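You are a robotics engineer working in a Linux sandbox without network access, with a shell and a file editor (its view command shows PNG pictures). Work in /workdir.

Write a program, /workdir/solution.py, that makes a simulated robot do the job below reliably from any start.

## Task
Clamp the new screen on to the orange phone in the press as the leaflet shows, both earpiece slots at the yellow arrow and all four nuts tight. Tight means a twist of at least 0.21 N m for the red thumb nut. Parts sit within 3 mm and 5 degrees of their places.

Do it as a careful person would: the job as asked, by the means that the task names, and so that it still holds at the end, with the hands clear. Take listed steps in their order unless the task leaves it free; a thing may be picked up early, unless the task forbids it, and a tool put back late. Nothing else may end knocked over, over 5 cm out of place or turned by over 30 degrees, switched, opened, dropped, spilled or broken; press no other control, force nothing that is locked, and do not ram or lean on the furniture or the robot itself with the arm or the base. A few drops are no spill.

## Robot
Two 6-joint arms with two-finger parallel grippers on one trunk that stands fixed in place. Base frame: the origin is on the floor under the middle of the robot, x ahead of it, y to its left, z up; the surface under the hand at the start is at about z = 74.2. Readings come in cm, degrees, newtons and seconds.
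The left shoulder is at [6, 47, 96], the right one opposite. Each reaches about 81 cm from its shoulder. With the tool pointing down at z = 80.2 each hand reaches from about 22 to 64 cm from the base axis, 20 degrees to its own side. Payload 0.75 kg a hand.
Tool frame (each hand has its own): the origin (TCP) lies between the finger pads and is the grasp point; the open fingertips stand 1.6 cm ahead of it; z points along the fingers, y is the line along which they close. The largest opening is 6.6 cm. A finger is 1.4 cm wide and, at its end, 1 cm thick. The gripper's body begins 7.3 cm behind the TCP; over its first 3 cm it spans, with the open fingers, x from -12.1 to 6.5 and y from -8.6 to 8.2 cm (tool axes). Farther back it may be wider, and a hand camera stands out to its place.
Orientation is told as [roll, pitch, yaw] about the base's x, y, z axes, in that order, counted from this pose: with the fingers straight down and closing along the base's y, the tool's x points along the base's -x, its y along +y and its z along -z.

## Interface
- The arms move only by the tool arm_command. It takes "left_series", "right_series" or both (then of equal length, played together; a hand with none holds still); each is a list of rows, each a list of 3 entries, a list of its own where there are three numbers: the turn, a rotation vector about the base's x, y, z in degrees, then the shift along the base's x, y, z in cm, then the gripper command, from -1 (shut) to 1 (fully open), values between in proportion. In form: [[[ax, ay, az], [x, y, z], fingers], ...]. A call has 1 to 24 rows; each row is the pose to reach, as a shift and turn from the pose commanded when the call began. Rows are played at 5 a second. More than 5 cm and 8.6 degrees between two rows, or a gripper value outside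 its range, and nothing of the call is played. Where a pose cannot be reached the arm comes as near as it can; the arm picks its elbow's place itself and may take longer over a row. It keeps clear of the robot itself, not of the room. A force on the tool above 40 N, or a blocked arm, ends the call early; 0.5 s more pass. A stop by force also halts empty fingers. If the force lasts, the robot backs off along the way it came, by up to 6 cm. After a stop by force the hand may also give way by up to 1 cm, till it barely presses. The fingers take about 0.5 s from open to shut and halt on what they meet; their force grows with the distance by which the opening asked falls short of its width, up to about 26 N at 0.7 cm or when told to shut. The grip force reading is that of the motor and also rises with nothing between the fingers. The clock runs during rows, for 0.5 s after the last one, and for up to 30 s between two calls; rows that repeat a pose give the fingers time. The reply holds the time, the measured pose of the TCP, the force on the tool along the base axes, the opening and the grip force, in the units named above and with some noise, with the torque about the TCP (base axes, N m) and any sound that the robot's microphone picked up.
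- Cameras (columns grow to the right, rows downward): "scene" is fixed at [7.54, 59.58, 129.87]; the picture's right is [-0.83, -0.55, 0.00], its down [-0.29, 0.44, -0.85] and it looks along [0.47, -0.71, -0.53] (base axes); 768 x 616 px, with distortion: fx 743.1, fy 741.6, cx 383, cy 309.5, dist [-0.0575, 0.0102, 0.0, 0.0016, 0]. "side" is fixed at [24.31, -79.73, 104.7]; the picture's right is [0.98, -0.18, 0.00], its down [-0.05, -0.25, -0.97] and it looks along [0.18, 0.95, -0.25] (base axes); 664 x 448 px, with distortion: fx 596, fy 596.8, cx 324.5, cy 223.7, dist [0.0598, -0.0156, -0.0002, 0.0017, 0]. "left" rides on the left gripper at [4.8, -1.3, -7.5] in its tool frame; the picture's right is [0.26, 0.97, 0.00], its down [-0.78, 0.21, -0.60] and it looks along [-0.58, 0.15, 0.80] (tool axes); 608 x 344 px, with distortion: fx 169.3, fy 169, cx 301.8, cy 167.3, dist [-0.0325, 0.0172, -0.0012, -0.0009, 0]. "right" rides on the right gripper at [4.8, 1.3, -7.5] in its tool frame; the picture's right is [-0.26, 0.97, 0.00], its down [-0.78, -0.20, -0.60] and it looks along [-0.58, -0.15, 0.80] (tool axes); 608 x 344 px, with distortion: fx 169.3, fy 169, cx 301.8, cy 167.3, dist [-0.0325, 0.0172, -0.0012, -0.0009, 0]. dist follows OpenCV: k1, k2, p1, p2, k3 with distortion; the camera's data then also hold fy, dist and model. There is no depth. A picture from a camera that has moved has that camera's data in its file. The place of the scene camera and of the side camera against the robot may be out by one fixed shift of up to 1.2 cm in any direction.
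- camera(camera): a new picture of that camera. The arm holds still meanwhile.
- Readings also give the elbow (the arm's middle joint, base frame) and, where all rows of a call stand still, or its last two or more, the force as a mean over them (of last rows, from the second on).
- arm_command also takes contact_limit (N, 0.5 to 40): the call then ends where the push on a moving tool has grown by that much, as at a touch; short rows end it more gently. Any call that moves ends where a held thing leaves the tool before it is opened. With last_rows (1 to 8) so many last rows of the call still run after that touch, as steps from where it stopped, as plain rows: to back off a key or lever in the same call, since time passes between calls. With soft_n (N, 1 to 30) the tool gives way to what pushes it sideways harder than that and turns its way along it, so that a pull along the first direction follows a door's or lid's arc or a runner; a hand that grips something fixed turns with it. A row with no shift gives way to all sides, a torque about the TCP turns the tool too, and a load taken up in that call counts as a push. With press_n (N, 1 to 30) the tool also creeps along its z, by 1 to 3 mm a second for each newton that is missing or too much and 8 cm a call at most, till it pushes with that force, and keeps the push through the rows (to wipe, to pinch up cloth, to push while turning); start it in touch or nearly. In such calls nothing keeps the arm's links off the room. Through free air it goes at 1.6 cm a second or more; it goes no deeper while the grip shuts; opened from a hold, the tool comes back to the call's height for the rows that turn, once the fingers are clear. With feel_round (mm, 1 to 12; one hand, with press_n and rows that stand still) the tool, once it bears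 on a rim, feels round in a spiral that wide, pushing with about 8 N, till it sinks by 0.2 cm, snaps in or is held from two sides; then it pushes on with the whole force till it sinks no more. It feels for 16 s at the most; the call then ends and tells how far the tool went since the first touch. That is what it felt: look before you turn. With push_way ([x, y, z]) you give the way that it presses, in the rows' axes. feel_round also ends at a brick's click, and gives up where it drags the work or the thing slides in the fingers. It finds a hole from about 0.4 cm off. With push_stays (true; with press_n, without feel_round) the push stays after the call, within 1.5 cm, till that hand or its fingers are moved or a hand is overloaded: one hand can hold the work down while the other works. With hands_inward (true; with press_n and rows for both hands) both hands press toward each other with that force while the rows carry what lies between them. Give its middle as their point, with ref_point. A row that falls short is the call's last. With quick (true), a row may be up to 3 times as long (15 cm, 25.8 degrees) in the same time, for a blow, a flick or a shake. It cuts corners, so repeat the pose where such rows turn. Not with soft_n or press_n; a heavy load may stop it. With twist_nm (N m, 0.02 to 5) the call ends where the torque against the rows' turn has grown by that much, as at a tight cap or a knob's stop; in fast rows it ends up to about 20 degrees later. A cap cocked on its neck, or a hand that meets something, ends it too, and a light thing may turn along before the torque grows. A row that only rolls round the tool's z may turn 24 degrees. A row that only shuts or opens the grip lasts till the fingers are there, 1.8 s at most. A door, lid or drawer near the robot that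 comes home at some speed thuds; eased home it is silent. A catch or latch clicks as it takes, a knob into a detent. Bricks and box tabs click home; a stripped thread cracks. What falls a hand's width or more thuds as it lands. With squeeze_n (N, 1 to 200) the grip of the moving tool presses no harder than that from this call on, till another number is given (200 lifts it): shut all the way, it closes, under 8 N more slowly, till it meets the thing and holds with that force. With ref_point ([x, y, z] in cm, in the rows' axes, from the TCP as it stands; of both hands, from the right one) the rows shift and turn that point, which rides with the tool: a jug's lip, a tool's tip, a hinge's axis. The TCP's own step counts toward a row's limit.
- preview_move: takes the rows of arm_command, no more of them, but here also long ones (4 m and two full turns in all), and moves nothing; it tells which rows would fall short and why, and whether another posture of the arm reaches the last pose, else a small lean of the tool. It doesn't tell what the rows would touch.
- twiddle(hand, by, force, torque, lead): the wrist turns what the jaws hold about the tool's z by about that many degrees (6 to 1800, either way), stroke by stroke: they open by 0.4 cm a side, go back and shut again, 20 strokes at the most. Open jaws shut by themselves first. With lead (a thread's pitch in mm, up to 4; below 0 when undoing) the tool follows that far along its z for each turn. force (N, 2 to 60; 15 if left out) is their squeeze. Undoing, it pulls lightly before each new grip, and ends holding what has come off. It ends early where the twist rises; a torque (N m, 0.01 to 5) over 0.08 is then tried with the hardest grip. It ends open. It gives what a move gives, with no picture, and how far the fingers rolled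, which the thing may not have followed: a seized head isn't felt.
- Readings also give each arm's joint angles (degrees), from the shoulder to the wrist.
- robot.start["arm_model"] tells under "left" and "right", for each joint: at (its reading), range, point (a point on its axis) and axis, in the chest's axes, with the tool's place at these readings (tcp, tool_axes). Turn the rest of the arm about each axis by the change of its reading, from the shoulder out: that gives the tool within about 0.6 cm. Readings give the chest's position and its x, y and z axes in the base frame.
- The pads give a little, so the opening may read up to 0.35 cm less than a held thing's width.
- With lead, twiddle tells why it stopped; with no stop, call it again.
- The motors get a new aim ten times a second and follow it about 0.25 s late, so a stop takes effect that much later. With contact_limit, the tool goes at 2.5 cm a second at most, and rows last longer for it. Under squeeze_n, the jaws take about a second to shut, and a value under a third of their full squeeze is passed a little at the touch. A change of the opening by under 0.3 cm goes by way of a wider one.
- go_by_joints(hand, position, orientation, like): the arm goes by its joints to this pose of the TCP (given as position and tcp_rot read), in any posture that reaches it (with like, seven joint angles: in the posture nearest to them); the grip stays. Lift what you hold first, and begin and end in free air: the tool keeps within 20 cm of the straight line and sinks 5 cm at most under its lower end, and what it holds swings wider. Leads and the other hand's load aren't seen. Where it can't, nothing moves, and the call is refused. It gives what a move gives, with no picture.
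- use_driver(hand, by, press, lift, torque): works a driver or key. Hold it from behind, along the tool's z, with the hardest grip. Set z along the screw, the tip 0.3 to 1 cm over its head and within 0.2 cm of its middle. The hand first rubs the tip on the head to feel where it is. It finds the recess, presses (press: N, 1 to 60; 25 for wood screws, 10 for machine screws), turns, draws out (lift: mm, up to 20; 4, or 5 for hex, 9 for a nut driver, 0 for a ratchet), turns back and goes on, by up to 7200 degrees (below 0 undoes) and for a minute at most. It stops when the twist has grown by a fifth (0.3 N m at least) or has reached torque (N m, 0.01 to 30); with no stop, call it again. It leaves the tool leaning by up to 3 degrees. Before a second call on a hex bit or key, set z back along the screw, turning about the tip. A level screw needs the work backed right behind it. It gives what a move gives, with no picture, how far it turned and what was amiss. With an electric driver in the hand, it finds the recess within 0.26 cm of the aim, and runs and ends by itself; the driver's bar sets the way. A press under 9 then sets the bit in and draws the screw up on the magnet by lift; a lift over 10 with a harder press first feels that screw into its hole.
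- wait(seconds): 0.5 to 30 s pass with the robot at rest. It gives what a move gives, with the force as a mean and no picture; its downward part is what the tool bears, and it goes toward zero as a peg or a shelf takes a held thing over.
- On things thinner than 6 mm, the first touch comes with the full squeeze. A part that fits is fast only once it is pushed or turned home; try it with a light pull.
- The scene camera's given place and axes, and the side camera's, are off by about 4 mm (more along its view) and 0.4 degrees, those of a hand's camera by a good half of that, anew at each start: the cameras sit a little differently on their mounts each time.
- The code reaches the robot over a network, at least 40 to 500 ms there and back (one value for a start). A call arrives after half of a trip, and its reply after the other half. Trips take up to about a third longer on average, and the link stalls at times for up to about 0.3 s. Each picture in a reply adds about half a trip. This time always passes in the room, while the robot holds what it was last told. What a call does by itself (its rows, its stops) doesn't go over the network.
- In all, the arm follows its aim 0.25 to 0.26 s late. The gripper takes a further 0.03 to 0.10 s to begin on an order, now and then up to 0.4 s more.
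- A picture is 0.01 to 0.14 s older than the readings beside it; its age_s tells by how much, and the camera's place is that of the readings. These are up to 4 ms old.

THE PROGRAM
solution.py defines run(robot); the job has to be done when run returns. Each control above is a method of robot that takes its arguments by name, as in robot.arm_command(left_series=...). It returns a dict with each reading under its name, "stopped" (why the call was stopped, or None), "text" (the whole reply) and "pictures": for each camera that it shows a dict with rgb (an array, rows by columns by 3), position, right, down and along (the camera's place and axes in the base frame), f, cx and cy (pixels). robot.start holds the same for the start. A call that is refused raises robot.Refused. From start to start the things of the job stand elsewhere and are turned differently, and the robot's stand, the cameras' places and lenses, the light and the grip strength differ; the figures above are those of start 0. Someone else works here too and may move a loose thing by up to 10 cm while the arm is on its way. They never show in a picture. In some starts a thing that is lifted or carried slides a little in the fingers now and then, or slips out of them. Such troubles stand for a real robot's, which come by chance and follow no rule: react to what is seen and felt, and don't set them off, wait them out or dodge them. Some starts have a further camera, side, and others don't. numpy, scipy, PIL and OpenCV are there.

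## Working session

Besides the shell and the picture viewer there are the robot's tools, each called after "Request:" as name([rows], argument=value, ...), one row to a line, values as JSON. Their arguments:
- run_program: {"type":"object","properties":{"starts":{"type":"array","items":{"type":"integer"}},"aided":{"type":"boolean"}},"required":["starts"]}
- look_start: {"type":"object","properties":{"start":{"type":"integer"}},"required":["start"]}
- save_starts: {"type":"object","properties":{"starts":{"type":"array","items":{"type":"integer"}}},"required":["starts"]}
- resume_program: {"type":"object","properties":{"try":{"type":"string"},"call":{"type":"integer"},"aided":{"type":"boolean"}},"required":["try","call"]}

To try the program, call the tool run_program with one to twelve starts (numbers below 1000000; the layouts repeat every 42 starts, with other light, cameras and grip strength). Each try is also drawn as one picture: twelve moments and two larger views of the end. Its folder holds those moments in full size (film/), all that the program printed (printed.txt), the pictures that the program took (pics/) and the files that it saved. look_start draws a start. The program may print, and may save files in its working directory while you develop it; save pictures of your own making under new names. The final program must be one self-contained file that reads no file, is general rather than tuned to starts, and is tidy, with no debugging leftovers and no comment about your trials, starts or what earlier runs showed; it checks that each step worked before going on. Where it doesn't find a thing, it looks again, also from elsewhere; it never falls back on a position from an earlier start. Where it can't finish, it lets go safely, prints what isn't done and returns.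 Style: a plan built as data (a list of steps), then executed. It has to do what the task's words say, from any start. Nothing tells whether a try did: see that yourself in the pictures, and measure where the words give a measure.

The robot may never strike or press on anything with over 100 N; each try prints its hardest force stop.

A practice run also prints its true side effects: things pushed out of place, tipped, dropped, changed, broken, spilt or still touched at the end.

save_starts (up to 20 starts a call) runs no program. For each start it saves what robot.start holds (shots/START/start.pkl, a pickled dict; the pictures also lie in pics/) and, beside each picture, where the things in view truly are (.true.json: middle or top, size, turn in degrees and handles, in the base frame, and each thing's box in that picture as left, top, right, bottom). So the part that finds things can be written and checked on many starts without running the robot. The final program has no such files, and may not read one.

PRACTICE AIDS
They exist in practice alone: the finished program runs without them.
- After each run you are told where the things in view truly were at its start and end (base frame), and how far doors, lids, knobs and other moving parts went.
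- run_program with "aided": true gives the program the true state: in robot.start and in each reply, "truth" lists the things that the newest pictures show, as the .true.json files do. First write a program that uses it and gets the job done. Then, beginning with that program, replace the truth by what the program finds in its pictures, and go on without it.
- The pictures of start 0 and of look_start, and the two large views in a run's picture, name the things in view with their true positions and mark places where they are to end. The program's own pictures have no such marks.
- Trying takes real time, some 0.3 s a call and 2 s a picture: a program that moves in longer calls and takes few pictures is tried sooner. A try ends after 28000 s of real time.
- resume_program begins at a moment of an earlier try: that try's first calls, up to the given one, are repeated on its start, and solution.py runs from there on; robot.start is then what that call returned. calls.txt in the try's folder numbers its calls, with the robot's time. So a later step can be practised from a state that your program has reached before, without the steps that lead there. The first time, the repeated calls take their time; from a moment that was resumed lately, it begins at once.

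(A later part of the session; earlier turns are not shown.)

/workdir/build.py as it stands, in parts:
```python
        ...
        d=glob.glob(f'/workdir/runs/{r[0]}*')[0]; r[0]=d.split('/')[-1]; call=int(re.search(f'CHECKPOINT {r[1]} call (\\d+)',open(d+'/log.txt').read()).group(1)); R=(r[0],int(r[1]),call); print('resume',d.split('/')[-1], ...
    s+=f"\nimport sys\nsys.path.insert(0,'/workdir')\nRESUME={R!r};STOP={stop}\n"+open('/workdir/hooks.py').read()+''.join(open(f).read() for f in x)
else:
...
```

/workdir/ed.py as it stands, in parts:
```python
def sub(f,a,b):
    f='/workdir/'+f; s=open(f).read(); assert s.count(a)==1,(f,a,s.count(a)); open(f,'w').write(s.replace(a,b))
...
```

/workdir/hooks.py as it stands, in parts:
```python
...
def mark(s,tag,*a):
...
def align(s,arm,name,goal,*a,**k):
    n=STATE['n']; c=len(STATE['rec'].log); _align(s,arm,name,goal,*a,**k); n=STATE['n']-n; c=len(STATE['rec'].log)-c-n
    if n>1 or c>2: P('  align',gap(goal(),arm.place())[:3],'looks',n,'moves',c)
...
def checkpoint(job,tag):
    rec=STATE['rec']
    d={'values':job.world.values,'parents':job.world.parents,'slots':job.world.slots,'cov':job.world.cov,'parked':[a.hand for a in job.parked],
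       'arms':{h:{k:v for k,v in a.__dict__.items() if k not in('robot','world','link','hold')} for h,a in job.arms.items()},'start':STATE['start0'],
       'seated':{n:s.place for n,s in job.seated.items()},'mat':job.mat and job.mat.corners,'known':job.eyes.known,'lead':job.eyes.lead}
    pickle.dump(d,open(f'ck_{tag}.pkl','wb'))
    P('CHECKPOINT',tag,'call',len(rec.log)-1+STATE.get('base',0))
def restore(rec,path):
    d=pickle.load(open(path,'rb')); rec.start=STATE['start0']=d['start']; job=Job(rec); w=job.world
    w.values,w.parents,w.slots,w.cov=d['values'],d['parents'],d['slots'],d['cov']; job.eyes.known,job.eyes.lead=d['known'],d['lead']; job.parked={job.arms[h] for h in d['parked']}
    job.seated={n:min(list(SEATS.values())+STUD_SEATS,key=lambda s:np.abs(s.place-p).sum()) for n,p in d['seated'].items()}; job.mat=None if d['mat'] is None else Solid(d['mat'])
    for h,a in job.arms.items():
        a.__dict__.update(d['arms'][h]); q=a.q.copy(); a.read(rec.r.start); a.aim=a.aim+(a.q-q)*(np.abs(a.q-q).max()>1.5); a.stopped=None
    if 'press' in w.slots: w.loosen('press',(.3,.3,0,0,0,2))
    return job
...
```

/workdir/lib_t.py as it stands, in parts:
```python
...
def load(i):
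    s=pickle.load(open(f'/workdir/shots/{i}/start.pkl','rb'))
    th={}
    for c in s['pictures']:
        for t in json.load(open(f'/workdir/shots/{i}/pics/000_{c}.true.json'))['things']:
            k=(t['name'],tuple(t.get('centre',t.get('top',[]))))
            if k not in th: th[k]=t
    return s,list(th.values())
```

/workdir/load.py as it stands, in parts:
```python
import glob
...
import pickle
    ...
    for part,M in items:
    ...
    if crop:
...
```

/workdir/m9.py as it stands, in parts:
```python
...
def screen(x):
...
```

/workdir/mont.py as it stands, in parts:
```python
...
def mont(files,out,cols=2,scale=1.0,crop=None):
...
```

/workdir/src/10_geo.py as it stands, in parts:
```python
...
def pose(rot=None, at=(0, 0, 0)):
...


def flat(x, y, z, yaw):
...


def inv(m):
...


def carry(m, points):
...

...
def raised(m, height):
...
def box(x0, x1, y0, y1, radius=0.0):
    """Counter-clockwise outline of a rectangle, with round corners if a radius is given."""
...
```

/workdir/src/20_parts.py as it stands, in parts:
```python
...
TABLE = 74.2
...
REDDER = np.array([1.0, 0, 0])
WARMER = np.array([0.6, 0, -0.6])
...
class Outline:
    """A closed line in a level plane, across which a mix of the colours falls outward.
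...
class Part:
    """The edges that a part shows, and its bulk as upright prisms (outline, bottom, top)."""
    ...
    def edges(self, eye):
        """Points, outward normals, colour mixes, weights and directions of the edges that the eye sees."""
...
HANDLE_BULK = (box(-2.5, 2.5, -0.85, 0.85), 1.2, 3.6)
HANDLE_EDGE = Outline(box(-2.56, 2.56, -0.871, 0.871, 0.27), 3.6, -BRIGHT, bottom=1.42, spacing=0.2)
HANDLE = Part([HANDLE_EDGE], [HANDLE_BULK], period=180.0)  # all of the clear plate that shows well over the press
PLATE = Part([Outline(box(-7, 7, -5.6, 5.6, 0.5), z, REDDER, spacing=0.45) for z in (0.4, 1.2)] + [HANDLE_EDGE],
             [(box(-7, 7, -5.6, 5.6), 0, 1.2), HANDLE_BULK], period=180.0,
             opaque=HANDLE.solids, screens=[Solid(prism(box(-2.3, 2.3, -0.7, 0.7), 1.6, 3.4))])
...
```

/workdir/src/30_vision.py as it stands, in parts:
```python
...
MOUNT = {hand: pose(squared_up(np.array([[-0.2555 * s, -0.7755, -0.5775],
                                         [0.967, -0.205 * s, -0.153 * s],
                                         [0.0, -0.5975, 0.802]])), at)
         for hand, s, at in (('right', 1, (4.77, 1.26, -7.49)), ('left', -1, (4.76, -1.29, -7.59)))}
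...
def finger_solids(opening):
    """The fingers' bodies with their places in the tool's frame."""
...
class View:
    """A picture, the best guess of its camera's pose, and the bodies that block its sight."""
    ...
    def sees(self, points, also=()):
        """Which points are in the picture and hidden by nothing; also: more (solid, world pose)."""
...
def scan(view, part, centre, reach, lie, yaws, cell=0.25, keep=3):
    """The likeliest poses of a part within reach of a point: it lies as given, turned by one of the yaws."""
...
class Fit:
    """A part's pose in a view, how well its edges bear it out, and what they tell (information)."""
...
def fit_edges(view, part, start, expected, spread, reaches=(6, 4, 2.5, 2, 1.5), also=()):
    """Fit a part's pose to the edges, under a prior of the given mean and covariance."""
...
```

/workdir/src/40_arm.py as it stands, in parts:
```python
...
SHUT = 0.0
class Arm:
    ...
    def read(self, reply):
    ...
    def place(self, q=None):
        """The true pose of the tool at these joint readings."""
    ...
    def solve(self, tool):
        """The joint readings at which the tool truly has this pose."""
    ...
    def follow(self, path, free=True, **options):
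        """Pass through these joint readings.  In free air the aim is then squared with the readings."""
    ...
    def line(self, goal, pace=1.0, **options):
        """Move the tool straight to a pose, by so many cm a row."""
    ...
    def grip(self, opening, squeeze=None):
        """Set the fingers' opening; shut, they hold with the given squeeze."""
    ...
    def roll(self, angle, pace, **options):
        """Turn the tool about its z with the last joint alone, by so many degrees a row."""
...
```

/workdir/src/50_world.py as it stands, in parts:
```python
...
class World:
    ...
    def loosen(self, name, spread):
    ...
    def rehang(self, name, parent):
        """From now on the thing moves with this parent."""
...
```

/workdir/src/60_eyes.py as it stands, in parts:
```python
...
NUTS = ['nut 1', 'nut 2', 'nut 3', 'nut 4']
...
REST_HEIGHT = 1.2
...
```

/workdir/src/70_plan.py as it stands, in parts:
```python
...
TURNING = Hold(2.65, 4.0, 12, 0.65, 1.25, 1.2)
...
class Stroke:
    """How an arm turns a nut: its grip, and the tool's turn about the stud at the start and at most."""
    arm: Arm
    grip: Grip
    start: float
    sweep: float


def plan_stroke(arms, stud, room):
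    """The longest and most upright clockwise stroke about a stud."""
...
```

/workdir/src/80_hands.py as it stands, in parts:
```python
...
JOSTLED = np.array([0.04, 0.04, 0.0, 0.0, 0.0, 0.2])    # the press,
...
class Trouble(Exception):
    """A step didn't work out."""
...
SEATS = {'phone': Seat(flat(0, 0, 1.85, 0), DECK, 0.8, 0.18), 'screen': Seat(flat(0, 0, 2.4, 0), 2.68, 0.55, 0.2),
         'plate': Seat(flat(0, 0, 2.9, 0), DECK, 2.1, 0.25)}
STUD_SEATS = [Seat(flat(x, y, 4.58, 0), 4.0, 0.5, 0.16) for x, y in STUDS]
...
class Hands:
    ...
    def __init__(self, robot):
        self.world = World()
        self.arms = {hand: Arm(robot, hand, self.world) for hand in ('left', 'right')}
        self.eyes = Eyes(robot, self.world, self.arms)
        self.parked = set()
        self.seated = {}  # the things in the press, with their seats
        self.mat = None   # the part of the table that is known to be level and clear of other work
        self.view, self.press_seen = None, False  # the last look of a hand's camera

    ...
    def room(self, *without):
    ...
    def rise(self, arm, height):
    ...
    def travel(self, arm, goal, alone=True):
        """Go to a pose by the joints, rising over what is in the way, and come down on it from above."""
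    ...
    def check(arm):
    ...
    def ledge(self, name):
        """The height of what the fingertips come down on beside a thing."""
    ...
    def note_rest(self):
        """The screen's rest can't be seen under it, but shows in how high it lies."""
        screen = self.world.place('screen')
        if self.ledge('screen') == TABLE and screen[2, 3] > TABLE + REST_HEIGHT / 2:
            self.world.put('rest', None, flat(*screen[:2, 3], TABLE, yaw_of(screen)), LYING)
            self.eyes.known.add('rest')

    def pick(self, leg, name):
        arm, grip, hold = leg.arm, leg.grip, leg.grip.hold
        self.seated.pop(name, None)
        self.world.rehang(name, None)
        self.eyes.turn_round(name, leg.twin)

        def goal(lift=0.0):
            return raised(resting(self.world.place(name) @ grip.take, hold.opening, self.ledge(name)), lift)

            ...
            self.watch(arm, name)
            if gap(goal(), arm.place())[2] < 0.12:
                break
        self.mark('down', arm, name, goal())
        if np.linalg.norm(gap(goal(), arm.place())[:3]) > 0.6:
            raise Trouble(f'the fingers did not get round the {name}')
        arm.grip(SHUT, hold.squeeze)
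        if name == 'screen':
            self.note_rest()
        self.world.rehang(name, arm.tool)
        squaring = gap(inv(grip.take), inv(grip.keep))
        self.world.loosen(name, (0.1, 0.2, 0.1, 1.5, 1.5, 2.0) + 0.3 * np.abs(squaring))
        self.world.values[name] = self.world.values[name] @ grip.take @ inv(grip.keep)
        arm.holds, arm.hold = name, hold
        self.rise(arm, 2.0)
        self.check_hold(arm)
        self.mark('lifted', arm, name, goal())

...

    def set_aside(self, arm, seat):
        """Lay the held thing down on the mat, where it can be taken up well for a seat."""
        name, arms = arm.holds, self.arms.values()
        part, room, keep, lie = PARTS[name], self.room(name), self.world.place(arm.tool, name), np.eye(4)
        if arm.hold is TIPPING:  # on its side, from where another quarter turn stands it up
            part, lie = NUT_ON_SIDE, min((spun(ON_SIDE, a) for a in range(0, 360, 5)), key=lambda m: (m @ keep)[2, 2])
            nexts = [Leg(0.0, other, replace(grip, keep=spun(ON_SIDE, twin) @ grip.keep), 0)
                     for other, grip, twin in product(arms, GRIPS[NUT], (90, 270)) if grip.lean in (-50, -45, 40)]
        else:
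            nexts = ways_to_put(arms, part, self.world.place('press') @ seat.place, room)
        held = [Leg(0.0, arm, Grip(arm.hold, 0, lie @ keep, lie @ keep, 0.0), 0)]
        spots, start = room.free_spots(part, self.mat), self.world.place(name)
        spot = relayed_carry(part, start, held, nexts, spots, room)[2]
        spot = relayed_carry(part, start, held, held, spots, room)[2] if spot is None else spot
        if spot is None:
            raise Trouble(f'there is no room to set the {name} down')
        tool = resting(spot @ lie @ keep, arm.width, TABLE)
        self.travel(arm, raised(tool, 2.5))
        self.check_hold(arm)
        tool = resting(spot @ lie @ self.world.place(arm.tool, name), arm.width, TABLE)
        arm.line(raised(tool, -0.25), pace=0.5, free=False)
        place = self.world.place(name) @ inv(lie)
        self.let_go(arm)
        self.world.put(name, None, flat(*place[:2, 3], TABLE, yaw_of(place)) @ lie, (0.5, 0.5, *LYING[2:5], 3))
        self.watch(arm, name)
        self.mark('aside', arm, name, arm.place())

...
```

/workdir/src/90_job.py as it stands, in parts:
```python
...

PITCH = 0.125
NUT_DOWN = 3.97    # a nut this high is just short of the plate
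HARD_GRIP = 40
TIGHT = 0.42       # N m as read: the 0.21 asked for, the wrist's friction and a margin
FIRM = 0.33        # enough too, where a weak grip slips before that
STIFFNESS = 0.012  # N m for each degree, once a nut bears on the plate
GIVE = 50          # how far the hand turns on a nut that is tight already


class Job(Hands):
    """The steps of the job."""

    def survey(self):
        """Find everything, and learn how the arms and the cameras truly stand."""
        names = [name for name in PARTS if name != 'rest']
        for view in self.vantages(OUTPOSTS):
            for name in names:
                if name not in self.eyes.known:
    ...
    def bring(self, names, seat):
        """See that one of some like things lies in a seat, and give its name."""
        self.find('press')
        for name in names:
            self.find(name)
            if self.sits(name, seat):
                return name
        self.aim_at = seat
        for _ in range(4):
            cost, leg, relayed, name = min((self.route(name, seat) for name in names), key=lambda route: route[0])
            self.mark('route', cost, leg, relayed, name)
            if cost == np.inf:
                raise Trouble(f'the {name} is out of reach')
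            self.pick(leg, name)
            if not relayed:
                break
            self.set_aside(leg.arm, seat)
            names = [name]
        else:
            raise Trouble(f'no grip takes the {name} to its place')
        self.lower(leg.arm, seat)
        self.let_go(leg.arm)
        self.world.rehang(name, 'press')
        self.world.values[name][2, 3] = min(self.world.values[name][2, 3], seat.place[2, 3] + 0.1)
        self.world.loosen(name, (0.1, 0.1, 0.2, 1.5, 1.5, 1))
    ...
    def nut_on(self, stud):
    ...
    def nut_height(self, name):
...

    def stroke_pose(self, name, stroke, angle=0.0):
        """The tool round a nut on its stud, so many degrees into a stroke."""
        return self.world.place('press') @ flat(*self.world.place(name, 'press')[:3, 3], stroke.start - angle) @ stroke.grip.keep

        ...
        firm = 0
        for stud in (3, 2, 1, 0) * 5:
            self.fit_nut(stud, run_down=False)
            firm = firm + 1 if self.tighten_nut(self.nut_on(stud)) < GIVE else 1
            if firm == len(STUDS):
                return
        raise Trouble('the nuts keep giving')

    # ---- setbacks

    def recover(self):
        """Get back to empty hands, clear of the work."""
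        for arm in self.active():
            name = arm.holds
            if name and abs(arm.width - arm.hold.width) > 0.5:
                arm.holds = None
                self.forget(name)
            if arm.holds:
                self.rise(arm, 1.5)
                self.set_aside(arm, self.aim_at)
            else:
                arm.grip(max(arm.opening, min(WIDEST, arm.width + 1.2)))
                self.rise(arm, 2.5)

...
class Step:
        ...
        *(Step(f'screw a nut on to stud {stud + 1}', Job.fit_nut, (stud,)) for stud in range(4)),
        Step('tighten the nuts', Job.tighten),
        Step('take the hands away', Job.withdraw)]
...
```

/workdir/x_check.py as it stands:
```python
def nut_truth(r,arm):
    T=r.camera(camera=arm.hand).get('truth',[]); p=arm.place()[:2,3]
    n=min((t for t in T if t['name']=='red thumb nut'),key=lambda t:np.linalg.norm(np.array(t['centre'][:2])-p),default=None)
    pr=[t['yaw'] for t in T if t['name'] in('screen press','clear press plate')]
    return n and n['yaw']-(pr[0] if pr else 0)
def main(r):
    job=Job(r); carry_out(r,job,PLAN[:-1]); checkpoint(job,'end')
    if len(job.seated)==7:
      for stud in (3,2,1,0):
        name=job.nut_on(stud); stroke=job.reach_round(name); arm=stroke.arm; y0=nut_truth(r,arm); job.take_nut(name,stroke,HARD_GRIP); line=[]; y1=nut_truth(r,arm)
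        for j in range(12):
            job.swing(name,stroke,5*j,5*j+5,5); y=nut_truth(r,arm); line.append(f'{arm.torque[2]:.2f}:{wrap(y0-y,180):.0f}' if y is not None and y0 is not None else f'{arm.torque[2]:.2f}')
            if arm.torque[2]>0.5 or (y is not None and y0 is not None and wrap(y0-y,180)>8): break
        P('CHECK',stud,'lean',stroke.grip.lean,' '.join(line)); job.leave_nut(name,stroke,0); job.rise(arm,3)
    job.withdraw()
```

```bash
cd /workdir; W=260 ./lg 025_start29 | head -40
```

```text
CHECKPOINT 0 call 0 STEP find the parts t=0
   v2 side nut 2 FAIL 0.05 4/65 0.00
   v2 side nut 3 FAIL 0.00 0/63 0.00
   v3 left screen FAIL 0.65 81/216 0.00
   v3 left plate FAIL 0.30 52/299 0.00
   v4 left plate FAIL 0.52 152/296 0.00
   v5 left screen FAIL 0.57 120/216 0.00
   v6 right plate FAIL 0.41 115/302 0.00
   v7 right phone FAIL 0.61 153/252 0.00
   v8 right plate FAIL 0.54 157/290 0.00
CHECKPOINT 1 call 51 STEP lay the phone in the press t=125
#51 t=125 route phone [47.99 26.83 74.19] yaw 56 cost 1.49  left lean 25 skew [0. 0. 0.] w 5.75
#64 t=144 down phone miss [ 0.13 0.16 0.03 -0.05 -0.06 0.42] w 6.55 Fz 6.80 tips [0.05 0.04] z -0.01 tilt 0.1
#67 t=148 lifted phone miss [ 0.08 0.18 0.1 -0.47 -0.17 0.15] w 5.75 Fz -8.00 tips [0.07 0.03] z 2.06 tilt 0.1
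  align [ 0.21 -0.11 0.3 ] looks 1 moves 6
#80 t=177 hover phone miss [ 0.21 -0.11 1.1 -0.3  0.06 -0.14] w 5.75 Fz 2.90 tips [0.08 0.06] in press [ 0.11 0.22 2.96 -0.06 -0.31 -0.14]
#81 t=179 jiggle phone miss [ 0.06 -0.09 0.21 -0.3 -0.13 0.15] w 5.75 Fz 7.70 tips [0.08 0.06] z 2.11 tilt 0.5
#83 t=184 seated phone miss [ 0.01 -0.01 -0.05 -0.18 -0.3  0.42] w 5.75 Fz 6.30 tips [0.07 0.02] in press [ 0.02 0.03 1.81 0.31 -0.17 0.42]
#86 t=187 left phone miss [0. 0. 0. 0. 0. 0.] w 6.59 Fz -7.10 tips [3.44 3.32] in press [ 0.03 0.03 1.84 0.51 -0.43 0.43]
CHECKPOINT 2 call 86 STEP lay the screen on the phone t=187
#86 t=187 route screen [60.48 20.4 75.43] yaw 102 cost 4.35 relay left lean 15 skew [0. 0. 0.] w 5.75
#96 t=202 down screen miss [ 0.06 0.27 -0.14 0.03 0.25 0.3 ] w 6.59 Fz 2.80 tips [-0.43 -0.45] z 1.23 tilt 0.2
#99 t=205 lifted screen miss [-0.01 0.23 -0.16 -0.05 0.68 0.23] w 5.70 Fz -6.80 tips [-0.42 -0.49] z 2.93 tilt 0.2
#107 t=218 aside screen miss [0. 0. 0. 0. 0. 0.] w 6.60 Fz -7.20 tips [3.51 3.44] z -0.00 tilt 0.0
#107 t=218 route screen [50.07 24.1 74.2 ] yaw 60 cost 1.88  left lean 20 skew [0. 0. 0.] w 5.75
#116 t=236 down screen miss [ 0.13 0.08 0.09 0.04 -0.03 -0.23] w 6.60 Fz 8.00 tips [0.09 0.09] z 0.00 tilt 0.1
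#119 t=239 lifted screen miss [ 0.05 0.1  0.38 0.27 0.18 -0.24] w 5.73 Fz -7.10 tips [0.07 0.09] z 1.99 tilt 0.5
#121 t=246 TROUBLE lay the screen on the phone : the left arm was stopped: stopped in row 23 (left hand): the held thing left the tool; the commanded pose is now the measured one
#125 t=251 route screen [51.44 16.67 74.96] yaw 113 cost 3.39 relay left lean 0 skew [0. 0. 0.] w 5.75
   v46 left plate FAIL 0.47 135/287 0.00
#132 t=267 down screen miss [ 0.09 0.1 -0.03 0.18 -0.12 0.21] w 6.59 Fz 3.80 tips [-0.31 -0.33] z 0.63 tilt 6.2
#135 t=270 lifted screen miss [-0.03 -0.03 -0.02 0.14 -0.82 0.04] w 5.70 Fz -7.90 tips [-0.28 -0.36] z 2.39 tilt 6.3
   v51 left screen FAIL 0.14 30/216 0.00
#143 t=282 aside screen miss [0. 0. 0. 0. 0. 0.] w 6.60 Fz -6.00 tips [4.22 4.13] z 0.05 tilt 0.0
#143 t=282 route screen [57.17 20.66 74.25] yaw 100 cost inf  left lean -50 skew [-12.  1. -8.] w 5.75
#143 t=282 TROUBLE lay the screen on the phone : the screen is out of reach
#145 t=287 route screen [57.17 20.66 74.25] yaw 100 cost inf  left lean -50 skew [-12.  1. -8.] w 5.75
#145 t=287 TROUBLE lay the screen on the phone : the screen is out of reach
#147 t=291 route screen [57.17 20.66 74.25] yaw 100 cost inf  left lean -50 skew [-12.  1. -8.] w 5.75
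#147 t=291 TROUBLE lay the screen on the phone : the screen is out of reach
```

```bash
cd /workdir; cat mont.py; ls runs/025_start29/*.jpg | xargs -n1 basename | tr '\n' ' '; python - <<'E'
import cv2,glob
from mont import mont
fs=['runs/025_start29/'+f for f in sorted(x.split('/')[-1] for x in glob.glob('runs/025_start29/m_0[45]*.jpg'))][-4:]+glob.glob('runs/025_start5/fail_032*')+glob.glob('runs/025_start29/fail_046*')
print(fs); mont([cv2.resize(cv2.imread(f),None,fx=.6,fy=.6) for f in fs],'v.png',2)
E
W=200 ./lg 025_start5 | grep twist | cut -c1-130 | awk '{print $1,$5,$6,$8,$10,$12,$(NF-2),$(NF-1),$NF}' | tr '\n' ';'
```

```text
import cv2,numpy as np,sys
def mont(files,out,cols=2,scale=1.0,crop=None):
    ims=[]
    for f in files:
        a=cv2.imread(f) if isinstance(f,str) else f
        if crop: a=a[crop[1]:crop[3],crop[0]:crop[2]]
        a=cv2.resize(a,None,fx=scale,fy=scale,interpolation=cv2.INTER_CUBIC if scale>1 else cv2.INTER_AREA)
        if isinstance(f,str): cv2.putText(a,f.split('/')[-1][:-4],(4,16),0,0.5,(0,0,255),1)
        ims.append(a)
    H=max(a.shape[0] for a in ims);W=max(a.shape[1] for a in ims)
    ims=[cv2.copyMakeBorder(a,0,H-a.shape[0],0,W-a.shape[1],0) for a in ims]
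    while len(ims)%cols: ims.append(ims[0]*0)
    cv2.imwrite(out,np.vstack([np.hstack(ims[i:i+cols]) for i in range(0,len(ims),cols)]))
fail_002_nut2.jpg fail_002_nut3.jpg fail_003_plate.jpg fail_003_screen.jpg fail_004_plate.jpg fail_005_screen.jpg fail_006_plate.jpg fail_007_phone.jpg fail_008_plate.jpg fail_046_plate.jpg fail_051_screen.jpg m_029_down.jpg m_030_lifted.jpg m_032_hover.jpg m_032_jiggle.jpg m_033_seated.jpg m_034_left.jpg m_037_down.jpg m_038_lifted.jpg m_040_aside.jpg m_043_down.jpg m_044_lifted.jpg m_048_down.jpg m_049_lifted.jpg m_051_aside.jpg ['runs/025_start29/m_044_lifted.jpg', 'runs/025_start29/m_048_down.jpg', 'runs/025_start29/m_049_lifted.jpg', 'runs/025_start29/m_051_aside.jpg', 'runs/025_start5/fail_032_plate.jpg', 'runs/025_start29/fail_046_plate.jpg']
#174 3 115 4.52 -0.08 2.56 [44.7 8.09] -91.3;#180 3 115 4.47 0.13 2.75 [44.68 8.14] -91.3;#186 3 115 4.43 0.09 2.55 [44.68 8.12] -91.3;#192 3 115 4.39 0.10 2.72 [44.68 8.11] -91.3;#198 3 115 4.34 0.04 2.57 [44.67 8.11] -91.3;#204 3 115 4.30 0.09 2.74 [44.68 8.11] -91.3;#209 3 115 4.26 0.11 2.55 [44.67 8.08] -91.3;#216 3 115 4.22 0.06 2.69 [44.66 8.13] -91.3;#222 3 115 4.19 0.04 2.68 [44.67 8.11] -91.3;#228 3 115 4.14 -0.03 2.55 8.1 ] -91.3;#234 3 115 4.10 0.14 2.74 [44.7 8.09] -91.4;#239 3 115 4.06 0.06 2.52 [44.68 8.12] -91.3;#245 3 115 4.02 0.11 2.69 [44.69 8.12] -91.3;#288 4 335 4.47 0.06 2.55 [44.72 7.98] -90.9;#294 4 335 4.38 -0.02 2.54 [44.72 7.98] -90.9;#299 4 335 4.25 0.03 2.55 [44.66 8.04] -90.7;#306 4 335 4.13 0.11 2.57 [44.63 8.05] -90.6;#312 4 175 4.03 0.03 2.71 [44.54 8.12] -90.2;#372 2 335 4.48 0.10 2.71 [44.5 8.12] -90.2;#379 2 335 4.37 0.00 2.67 [44.51 8.14] -90.2;#386 2 335 4.25 -0.01 2.55 [44.52 8.13] -90.2;#392 2 335 4.15 0.08 2.73 [44.29 8.31] -88.5;#397 2 163 4.03 0.07 2.53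 [44.3 8.29] -88.3;#434 1 335 4.45 0.10 2.74 [44.29 8.33] -88.2;#440 1 335 4.35 0.02 2.54 [44.28 8.36] -88.2;#446 1 335 4.24 0.04 2.54 [44.1 8.47] -89.7;#452 1 335 4.14 0.01 2.57 [43.88 8.58] -91.4;#460 1 179 4.03 -0.03 2.56 [43.6 8.74] -93.6;
```

View /workdir/v.png

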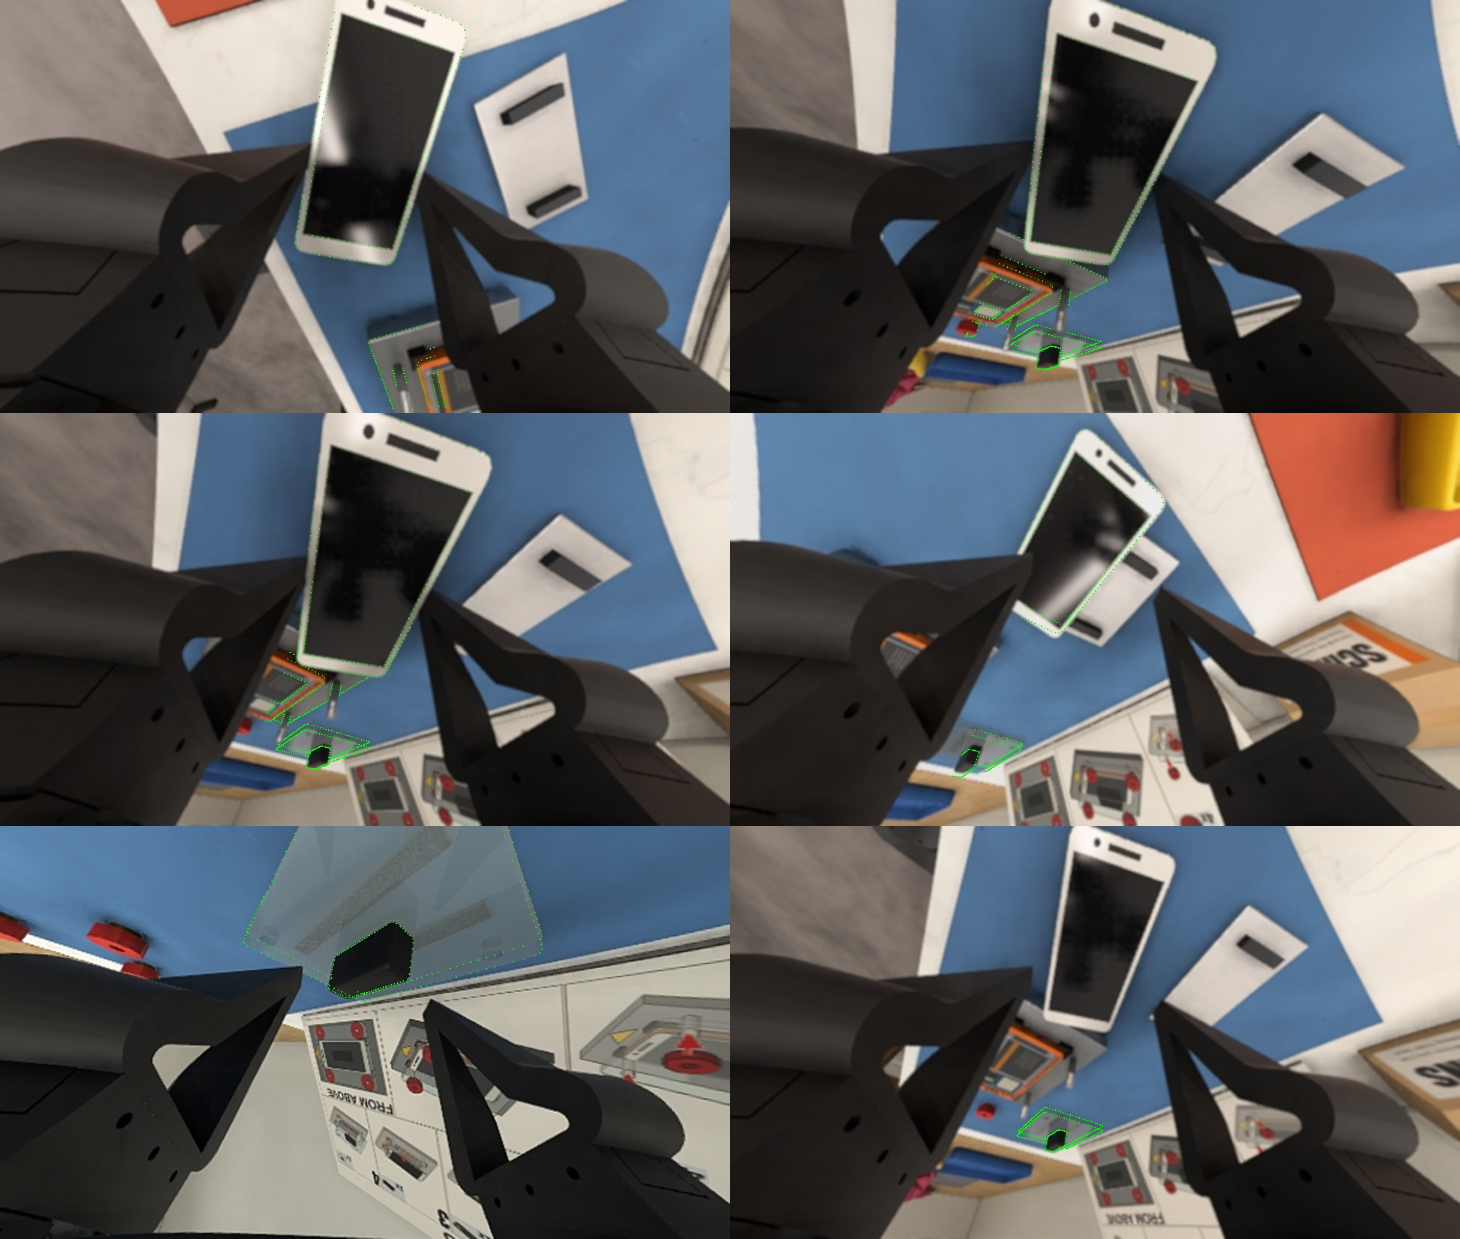

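```bash
cd /workdir; cat lib_t.py; ls shots | wc -l; ls runs/025_start29/pics | head -8; cat > t10.py <<'E'
from load import *
from lib_t import load
import json
E1=lambda w:Part([Outline(box(-7, 7, -5.6, 5.6, 0.5), 1.2, REDDER, bottom=0.4, spacing=0.3,weight=w)] + [HANDLE_EDGE],[(box(-7, 7, -5.6, 5.6), 0, 1.2), HANDLE_BULK], period=180.0,opaque=HANDLE.solids, screens=PLATE.screens)
E2=lambda b,mix:Part([Outline(box(-7, 7, -5.6, 5.6, 0.5), 1.2, mix, bottom=b, spacing=0.3)] + [HANDLE_EDGE],[(box(-7, 7, -5.6, 5.6), 0, 1.2), HANDLE_BULK], period=180.0,opaque=HANDLE.solids, screens=PLATE.screens)
V=[PLATE,E1(1),E2(0.0,REDDER),E2(0.2,REDDER),E2(0.4,np.array([1,0,-.5])),HANDLE]
rows=[]
def ev(p,M,cam):
    v=View(p,cam)
    if cam in('left','right'): v.blocks=[(s,inv(MOUNT[cam])@pl) for s,pl in finger_solids(6.6)]
    if v.sees(carry(M,PLATE.edges(carry(inv(M),v.pose[:3,3]))[0])).mean()<.7: return
    out=[]; S=np.diag(np.square((1.5,1.5,1,3,3,4)))
    st=scan(v,PLATE,M[:3,3],5,pose(M[:3,:3]),np.arange(-9,10,3.))
    f0=max((fit_edges(v,PLATE,s,M,S) for s in st),key=Fit.worth)
    for part in V: out.append(fit_edges(v,part,f0.place,f0.place,S*.1,(3,2,1.5)).match)
    rows.append((cam in('left','right'),*out))
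for i in range(0,42):
    s,T=load(i); t=[t for t in T if t['name']=='clear press plate'][0]; M=flat(*t['centre'][:2],TABLE,t['yaw'])
    for cam,p in s['pictures'].items(): ev(p,M,cam)
for run,M in(('025_start29',flat(66.5,-14.2,TABLE,-85)),('025_start5',flat(61.6,.8,TABLE,-84))):
  for f in sorted(glob.glob(f'runs/{run}/pics/*.png'))[:30]:
    j=json.load(open(f[:-4]+'.json')); j['rgb']=cv2.imread(f)[...,::-1].copy(); ev(j,M,f[:-4].split('_')[-1])
rows=np.array(rows,float)
for k in(0,1):
    r=rows[rows[:,0]==k][:,1:]; print(k,len(r)); print(np.percentile(r,[5,15,30,50,80],axis=0).round(2))
E
python t10.py
```

```text
import pickle,json
def load(i):
    s=pickle.load(open(f'/workdir/shots/{i}/start.pkl','rb'))
    th={}
    for c in s['pictures']:
        for t in json.load(open(f'/workdir/shots/{i}/pics/000_{c}.true.json'))['things']:
            k=(t['name'],tuple(t.get('centre',t.get('top',[]))))
            if k not in th: th[k]=t
    return s,list(th.values())
46
000_left.json
000_left.png
000_right.json
000_right.png
000_scene.json
000_scene.png
000_side.json
000_side.png
0 94
[[0.57 0.6  0.46 0.52 0.67 0.94]
 [0.68 0.71 0.54 0.61 0.78 0.99]
 [0.72 0.77 0.59 0.68 0.9  1.  ]
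 [0.77 0.82 0.64 0.78 0.97 1.  ]
 [0.87 0.93 0.72 0.9  1.   1.  ]]
1 23
[[0.54 0.57 0.43 0.44 0.6  0.77]
 [0.55 0.58 0.56 0.58 0.62 0.93]
 [0.57 0.64 0.58 0.61 0.69 1.  ]
 [0.69 0.66 0.61 0.66 0.76 1.  ]
 [0.75 0.79 0.78 0.78 0.86 1.  ]]
```

```bash
cd /workdir; python - <<'E'
import re
s=open('t10.py').read()
s=s.replace("E2=lambda b,mix:Part([Outline(box(-7, 7, -5.6, 5.6, 0.5), 1.2, mix,","E2=lambda b,mix,t=1.2,r=.5,d=0:Part([Outline(box(-7-d, 7+d, -5.6-d, 5.6+d, r), t, np.array(mix),")
s=re.sub(r"V=\[.*","V=[E2(.4,(1,0,-.5)),E2(.4,(1,0,-.8)),E2(.4,(1,.3,-1)),E2(.4,(1.5,0,-.75)),E2(.3,(1,0,-.5)),E2(.5,(1,0,-.5)),E2(.4,(1,0,-.5),1.1),E2(.4,(1,0,-.5),1.3),E2(.4,(1,0,-.5),d=.04),E2(.4,(1,0,-.5),d=-.04),E2(.4,(1,0,-.5),r=.2)]",s)
open('t10.py','w').write(s)
E
python t10.py
```

```text
0 94
[[0.67 0.67 0.68 0.67 0.64 0.65 0.67 0.68 0.67 0.67 0.66]
 [0.78 0.78 0.78 0.78 0.76 0.78 0.78 0.81 0.77 0.78 0.76]
 [0.9  0.93 0.93 0.92 0.88 0.91 0.89 0.9  0.89 0.91 0.89]
 [0.97 0.99 0.99 0.97 0.95 0.97 0.95 0.96 0.95 0.97 0.95]
 [1.   1.   1.   1.   1.   1.   1.   1.   1.   1.   0.96]]
1 23
[[0.6  0.6  0.58 0.59 0.57 0.67 0.6  0.6  0.57 0.64 0.59]
 [0.62 0.72 0.7  0.63 0.6  0.68 0.64 0.62 0.6  0.64 0.61]
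 [0.69 0.77 0.76 0.71 0.66 0.74 0.69 0.69 0.68 0.7  0.68]
 [0.76 0.79 0.8  0.79 0.72 0.78 0.78 0.77 0.76 0.78 0.76]
 [0.86 0.89 0.91 0.85 0.82 0.86 0.85 0.86 0.83 0.87 0.84]]
```

```bash
cd /workdir; cat ed.py; python - <<'E'
from ed import *
sub('20_parts.py',"PLATE = Part([Outline(box(-7, 7, -5.6, 5.6, 0.5), z, REDDER, spacing=0.45) for z in (0.4, 1.2)] + [HANDLE_EDGE],","PLATE = Part([Outline(box(-7, 7, -5.6, 5.6, 0.5), 1.2, 1.5 * WARMER, bottom=0.47, weight=0.6), HANDLE_EDGE],")
sub('80_hands.py',"if self.ledge('screen') == TABLE and screen[2, 3] > TABLE + REST_HEIGHT / 2:","if 'screen' not in self.handled and screen[2, 3] > TABLE + REST_HEIGHT / 2:")
sub('80_hands.py',"        self.mat = None ","        self.handled = {}  # the things that have been taken up, with the seats they are meant for\n        self.mat = None ")
sub('80_hands.py',"    def pick(self, leg, name):","    def pick(self, leg, name, seat):")
sub('80_hands.py',"            self.note_rest()\n        self.world.rehang(name, arm.tool)","            self.note_rest()\n        self.handled[name] = seat\n        self.world.rehang(name, arm.tool)")
sub('80_hands.py','''    def set_aside(self, arm, seat):
        """Lay the held thing down on the mat, where it can be taken up well for a seat."""
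        name, arms = arm.holds, self.arms.values()''','''    def set_aside(self, arm):
        """Lay the held thing down on the mat, where it can be taken up well for its seat."""
        name, seat, arms = arm.holds, self.handled[arm.holds], self.arms.values()''')
sub('90_job.py',"        self.aim_at = seat\n","")
sub('90_job.py',"self.pick(leg, name)","self.pick(leg, name, seat)")
sub('90_job.py',"self.set_aside(leg.arm, seat)","self.set_aside(leg.arm)")
sub('90_job.py',"self.set_aside(arm, self.aim_at)","self.set_aside(arm)")
sub('70_plan.py','''    """How an arm turns a nut: its grip, and the tool's turn about the stud at the start and at most."""
    arm: Arm
    grip: Grip
    start: float
    sweep: float
''','''    """How an arm turns a nut: its grip, the tool's heading at the start, and how far it can go clockwise."""
    arm: Arm
    grip: Grip
    start: float
    sweep: float
    at: float = 0.0     # how far it has gone,
    taken: float = 0.0  # and where it took the nut
''')
s=open('src/90_job.py').read()
a=s.index('PITCH = 0.125'); b=s.index('class Job')
s=s[:a]+'''PITCH = 0.125
NUT_DOWN = 3.92    # a nut this high is just short of the plate
HARD_GRIP = 40
LOOSE = 0.24       # N m as read: the wrist's friction alone may show as much
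TIGHT = 0.5        # the 0.21 asked for, that friction and a margin
FIRM = 0.36        # enough too, where a weak grip keeps slipping at it
STIFFNESS = 0.012  # N m for each degree, once a nut bears on the plate
GIVE = 40          # how far the hand turns on a nut that doesn't move
TIPPED = 0.2       # the share of a lone nut's way down that only tips the plate over the screen's edge


'''+s[b:]
a=s.index('    def stroke_pose'); b=s.index('    # ---- setbacks')
s=s[:a]+'''    def stroke_pose(self, name, stroke, angle):
        """The tool round a nut on its stud, so many degrees into a stroke."""
        nut = flat(*self.world.place(name, 'press')[:3, 3], stroke.start - angle)
        return self.world.place('press') @ nut @ stroke.grip.keep

    def reach_round(self, name):
        """Bring open fingers round a nut on its stud, ready for a stroke."""
        stud = self.world.place('press') @ flat(*self.seated[name].place[:2, 3], NUT_DOWN, 0)
        stroke = plan_stroke(self.arms.values(), stud, self.room(name))
        self.mark('plan', stroke)
        if not stroke.sweep:
            raise Trouble(f'there is no room to turn the {name}')

        def above():
            return raised(self.stroke_pose(name, stroke, 0), 2.2)

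        arm = stroke.arm
        arm.opening = TURNING.opening
        self.travel(arm, above())
        self.align(arm, name, above, [(0, 0, 1.6)], 0.2, arm.line)
        arm.line(self.stroke_pose(name, stroke, 0), pace=0.6)
        self.check(arm)
        return stroke

    def swing(self, name, stroke, end, pace):
        """Turn the hand about a stud to an angle of its stroke, by so many degrees a row."""
        arm = stroke.arm
        if stroke.grip.lean:
            angles = np.linspace(stroke.at, end, int(abs(end - stroke.at) / min(pace, 7)) + 2)
            path = np.array([arm.solve(self.stroke_pose(name, stroke, angle)) for angle in angles])
            offset = (arm.q - path[0]) * (arm.opening == SHUT)
            arm.follow(path[1:] + offset, free=arm.opening != SHUT)
        else:
            arm.roll(end - stroke.at, pace)
        stroke.at = end
        self.check_fingers(name, arm)

    def check_fingers(self, name, arm):
        self.check(arm)
        if arm.opening == SHUT and abs(arm.width - TURNING.width) > 0.4:
            raise Trouble(f'the fingers are not on the {name}')

    def take_nut(self, name, stroke, angle, squeeze):
        """Swing the open fingers to an angle of the stroke and shut them on the nut."""
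        arm = stroke.arm
        if angle != stroke.at:
            self.swing(name, stroke, angle, 21)
        self.align(arm, name, lambda: self.stroke_pose(name, stroke, angle), [(0, 0, 1.6)], 0.16, arm.line)
        arm.grip(SHUT, squeeze)
        self.check_fingers(name, arm)
        stroke.taken = angle

    def leave_nut(self, name, stroke):
        """Open the fingers, and give the turn made since they shut."""
        stroke.arm.grip(TURNING.opening)
        angle = stroke.at - stroke.taken
        self.world.values[name][2, 3] -= PITCH * angle / 360
        self.world.loosen(name, (0, 0, 0.01 + 0.2 * PITCH * abs(angle) / 360, 0, 0, 0))
        self.world.loosen('press', 3 * JOSTLED)
        return angle

    def fit_nut(self, stud):
        """See that a nut is on a stud and run down to just short of the plate, and give its name."""
        name = self.nut_on(stud) or self.bring([name for name in NUTS if name not in self.seated], STUD_SEATS[stud])
        if self.nut_height(name) < NUT_DOWN + 0.15:
            return name
        stroke, turned = self.reach_round(name), 0.0
        while turned < 3600:
            self.take_nut(name, stroke, 0, TURNING.squeeze)
            left = (self.nut_height(name) - NUT_DOWN) * 360 / PITCH
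            self.swing(name, stroke, np.clip(left, 0, stroke.sweep), 16)
            self.mark('twist', stroke.arm, name, stroke.at, stroke.arm.stopped)
            firm = stroke.arm.torque[2] > TIGHT
            turned += self.leave_nut(name, stroke)
            if left - stroke.at < 60 or firm:
                self.rise(stroke.arm, 3)
                return name
        raise Trouble(f'the {name} does not go down its stud')

    def drive(self, name, stroke):
        """Turn a nut in steps, short ones as its twist grows, till it is tight; gives the turn and the twists."""
        turned, twists = 0.0, []
        while turned < 2000:
            self.take_nut(name, stroke, 0, HARD_GRIP)
            tight = False
            while stroke.at < stroke.sweep and not tight:
                step = (TIGHT - max(twists[-2:])) / STIFFNESS if turned + stroke.at >= GIVE else 0
                self.swing(name, stroke, min(stroke.at + np.clip(step, 5, 28), stroke.sweep), 10)
                twists.append(stroke.arm.torque[2])
                tight = twists[-1] > TIGHT or np.count_nonzero(np.array(twists[-11:]) > FIRM) > 7
            self.mark('tight', stroke.arm, name, stroke.at, twists)
            turned += self.leave_nut(name, stroke)
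            if tight:
                return turned, np.array(twists)
        raise Trouble(f'the {name} does not get tight')

    def level(self, stud):
        """Bring a nut to where it bears on the plate while that lies flat: down till it is tight, then back."""
        name = self.fit_nut(stud)
        stroke = self.reach_round(name)
        back = TIPPED * self.drive(name, stroke)[0] + 2 * GIVE
        while back > 1:
            self.take_nut(name, stroke, min(back, stroke.sweep), HARD_GRIP)
            self.swing(name, stroke, 0, 10)
            back += self.leave_nut(name, stroke)
        self.rise(stroke.arm, 3)

    def tighten_nut(self, stud):
        """Tighten a nut, and tell whether it was tight already: then its twist leaps up at once."""
        name = self.fit_nut(stud)
        stroke = self.reach_round(name)
        twists = self.drive(name, stroke)[1]
        self.rise(stroke.arm, 3)
        rising = twists[:np.argmax(twists > 0.8 * min(twists.max(), TIGHT))]
        return len(rising) < GIVE / 5 and np.count_nonzero(rising > LOOSE) < 2

    def tighten(self, order):
        """Go round the nuts till the last one that moved has left the others tight."""
        settled = 0
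        for stud in order * 6:
            settled = settled + 1 if self.tighten_nut(stud) else 1
            if settled == len(order):
                return
        raise Trouble('the nuts keep giving')

'''+s[b:]
s=s.replace("""        Step('tighten the nuts', Job.tighten),""","""        Step('level the plate', Job.level, (3,)),
        Step('tighten the nuts crosswise', Job.tighten, ((2, 1, 0, 3),)),""")
open('src/90_job.py','w').write(s)
s=open('hooks.py').read()
s=s.replace("'seated':{n:s.place","'handled':{n:s.place for n,s in job.handled.items()},'seated':{n:s.place")
s=s.replace("; job.mat=None if","; job.handled={n:min(list(SEATS.values())+STUD_SEATS,key=lambda s:np.abs(s.place-p).sum()) for n,p in d.get('handled',d['seated']).items()}; job.mat=None if")
open('hooks.py','w').write(s)
s=open('x_check.py').read()
s=s.replace("job.take_nut(name,stroke,HARD_GRIP)","job.take_nut(name,stroke,0,HARD_GRIP)").replace("job.swing(name,stroke,5*j,5*j+5,5)","job.swing(name,stroke,min(stroke.sweep,4*j+4),5)").replace("job.leave_nut(name,stroke,0)","job.leave_nut(name,stroke)").replace("arm.torque[2]>0.5 ","arm.torque[2]>0.55 ").replace("180)>8","180)>4")
open('x_check.py','w').write(s)
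E
python t4.py 39 28 27 29 34
```

```text
def sub(f,a,b):
    f='/workdir/'+f; s=open(f).read(); assert s.count(a)==1,(f,a,s.count(a)); open(f,'w').write(s.replace(a,b))
def between(f,a,b,new):
    f='/workdir/'+f; s=open(f).read(); assert s.count(a)==1,(f,a,s.count(a)); i=s.index(a); j=s.index(b,i) if b else len(s); open(f,'w').write(s[:i]+new+s[j:])
39 |l30 2.6 |XXXX |r20 1.1 || r15 0.6 [r-20/110] r25 1.2 [l0/335] r-35 2.8 [l-25/45] r5 0.1 [r0/335] 4s
28 |l20 1.3 |l15/12e37 6.8 |r25s-10 2.4 || r0 0.0 [r0/335] r5 0.1 [l0/335] r15 0.5 [r-15/115] r10 0.3 [r0/335] 5s
27 |l20 1.5 |l30s8/4 4.8 |r35s-40 4.9 || r5 0.1 [l0/335] r5 0.1 [r0/335] r0 0.0 [r0/335] r15 0.7 [r-20/105] 6s
29 |l25 1.4 |l10 3.8> |r-40E 5.1 || r25 1.3 [r-30/55] r30 1.9 [l0/335] r-45 4.7 [l-20/85] r10 0.3 [r-10/130] 8s
34 |l10 0.3 |l20/4e40 4.7> |r30s-30 4.0 || r5 0.1 [r0/335] r5 0.2 [l0/335] r20 0.9 [l0/335] r5 0.1 [r0/335] 8sTraceback (most recent call last):
  File "<stdin>", line 2, in <module>
  File "/workdir/ed.py", line 2, in sub
    f='/workdir/'+f; s=open(f).read(); assert s.count(a)==1,(f,a,s.count(a)); open(f,'w').write(s.replace(a,b))
                       ~~~~^^^
FileNotFoundError: [Errno 2] No such file or directory: '/workdir/20_parts.py'
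```

```bash
cd /workdir; ls -t /tmp/bash_jobs.$UID/ | head -3; d=/tmp/bash_jobs.$UID/$(ls -t /tmp/bash_jobs.$UID/ | sed -n 2p); ls $d; grep -l "TIPPED" -r /tmp/bash_jobs.$UID/ 2>/dev/null | head
cat > ed.py <<'E'
import os
def _p(f): return '/workdir/'+f if os.path.exists('/workdir/'+f) else '/workdir/src/'+f
def sub(f,a,b):
    f=_p(f); s=open(f).read(); assert s.count(a)==1,(f,a,s.count(a)); open(f,'w').write(s.replace(a,b))
def between(f,a,b,new):
    f=_p(f); s=open(f).read(); assert s.count(a)==1,(f,a,s.count(a)); i=s.index(a); j=s.index(b,i) if b else len(s); open(f,'w').write(s[:i]+new+s[j:])
E
```

```text
d511b0715ad8
d511b0715ad8
```

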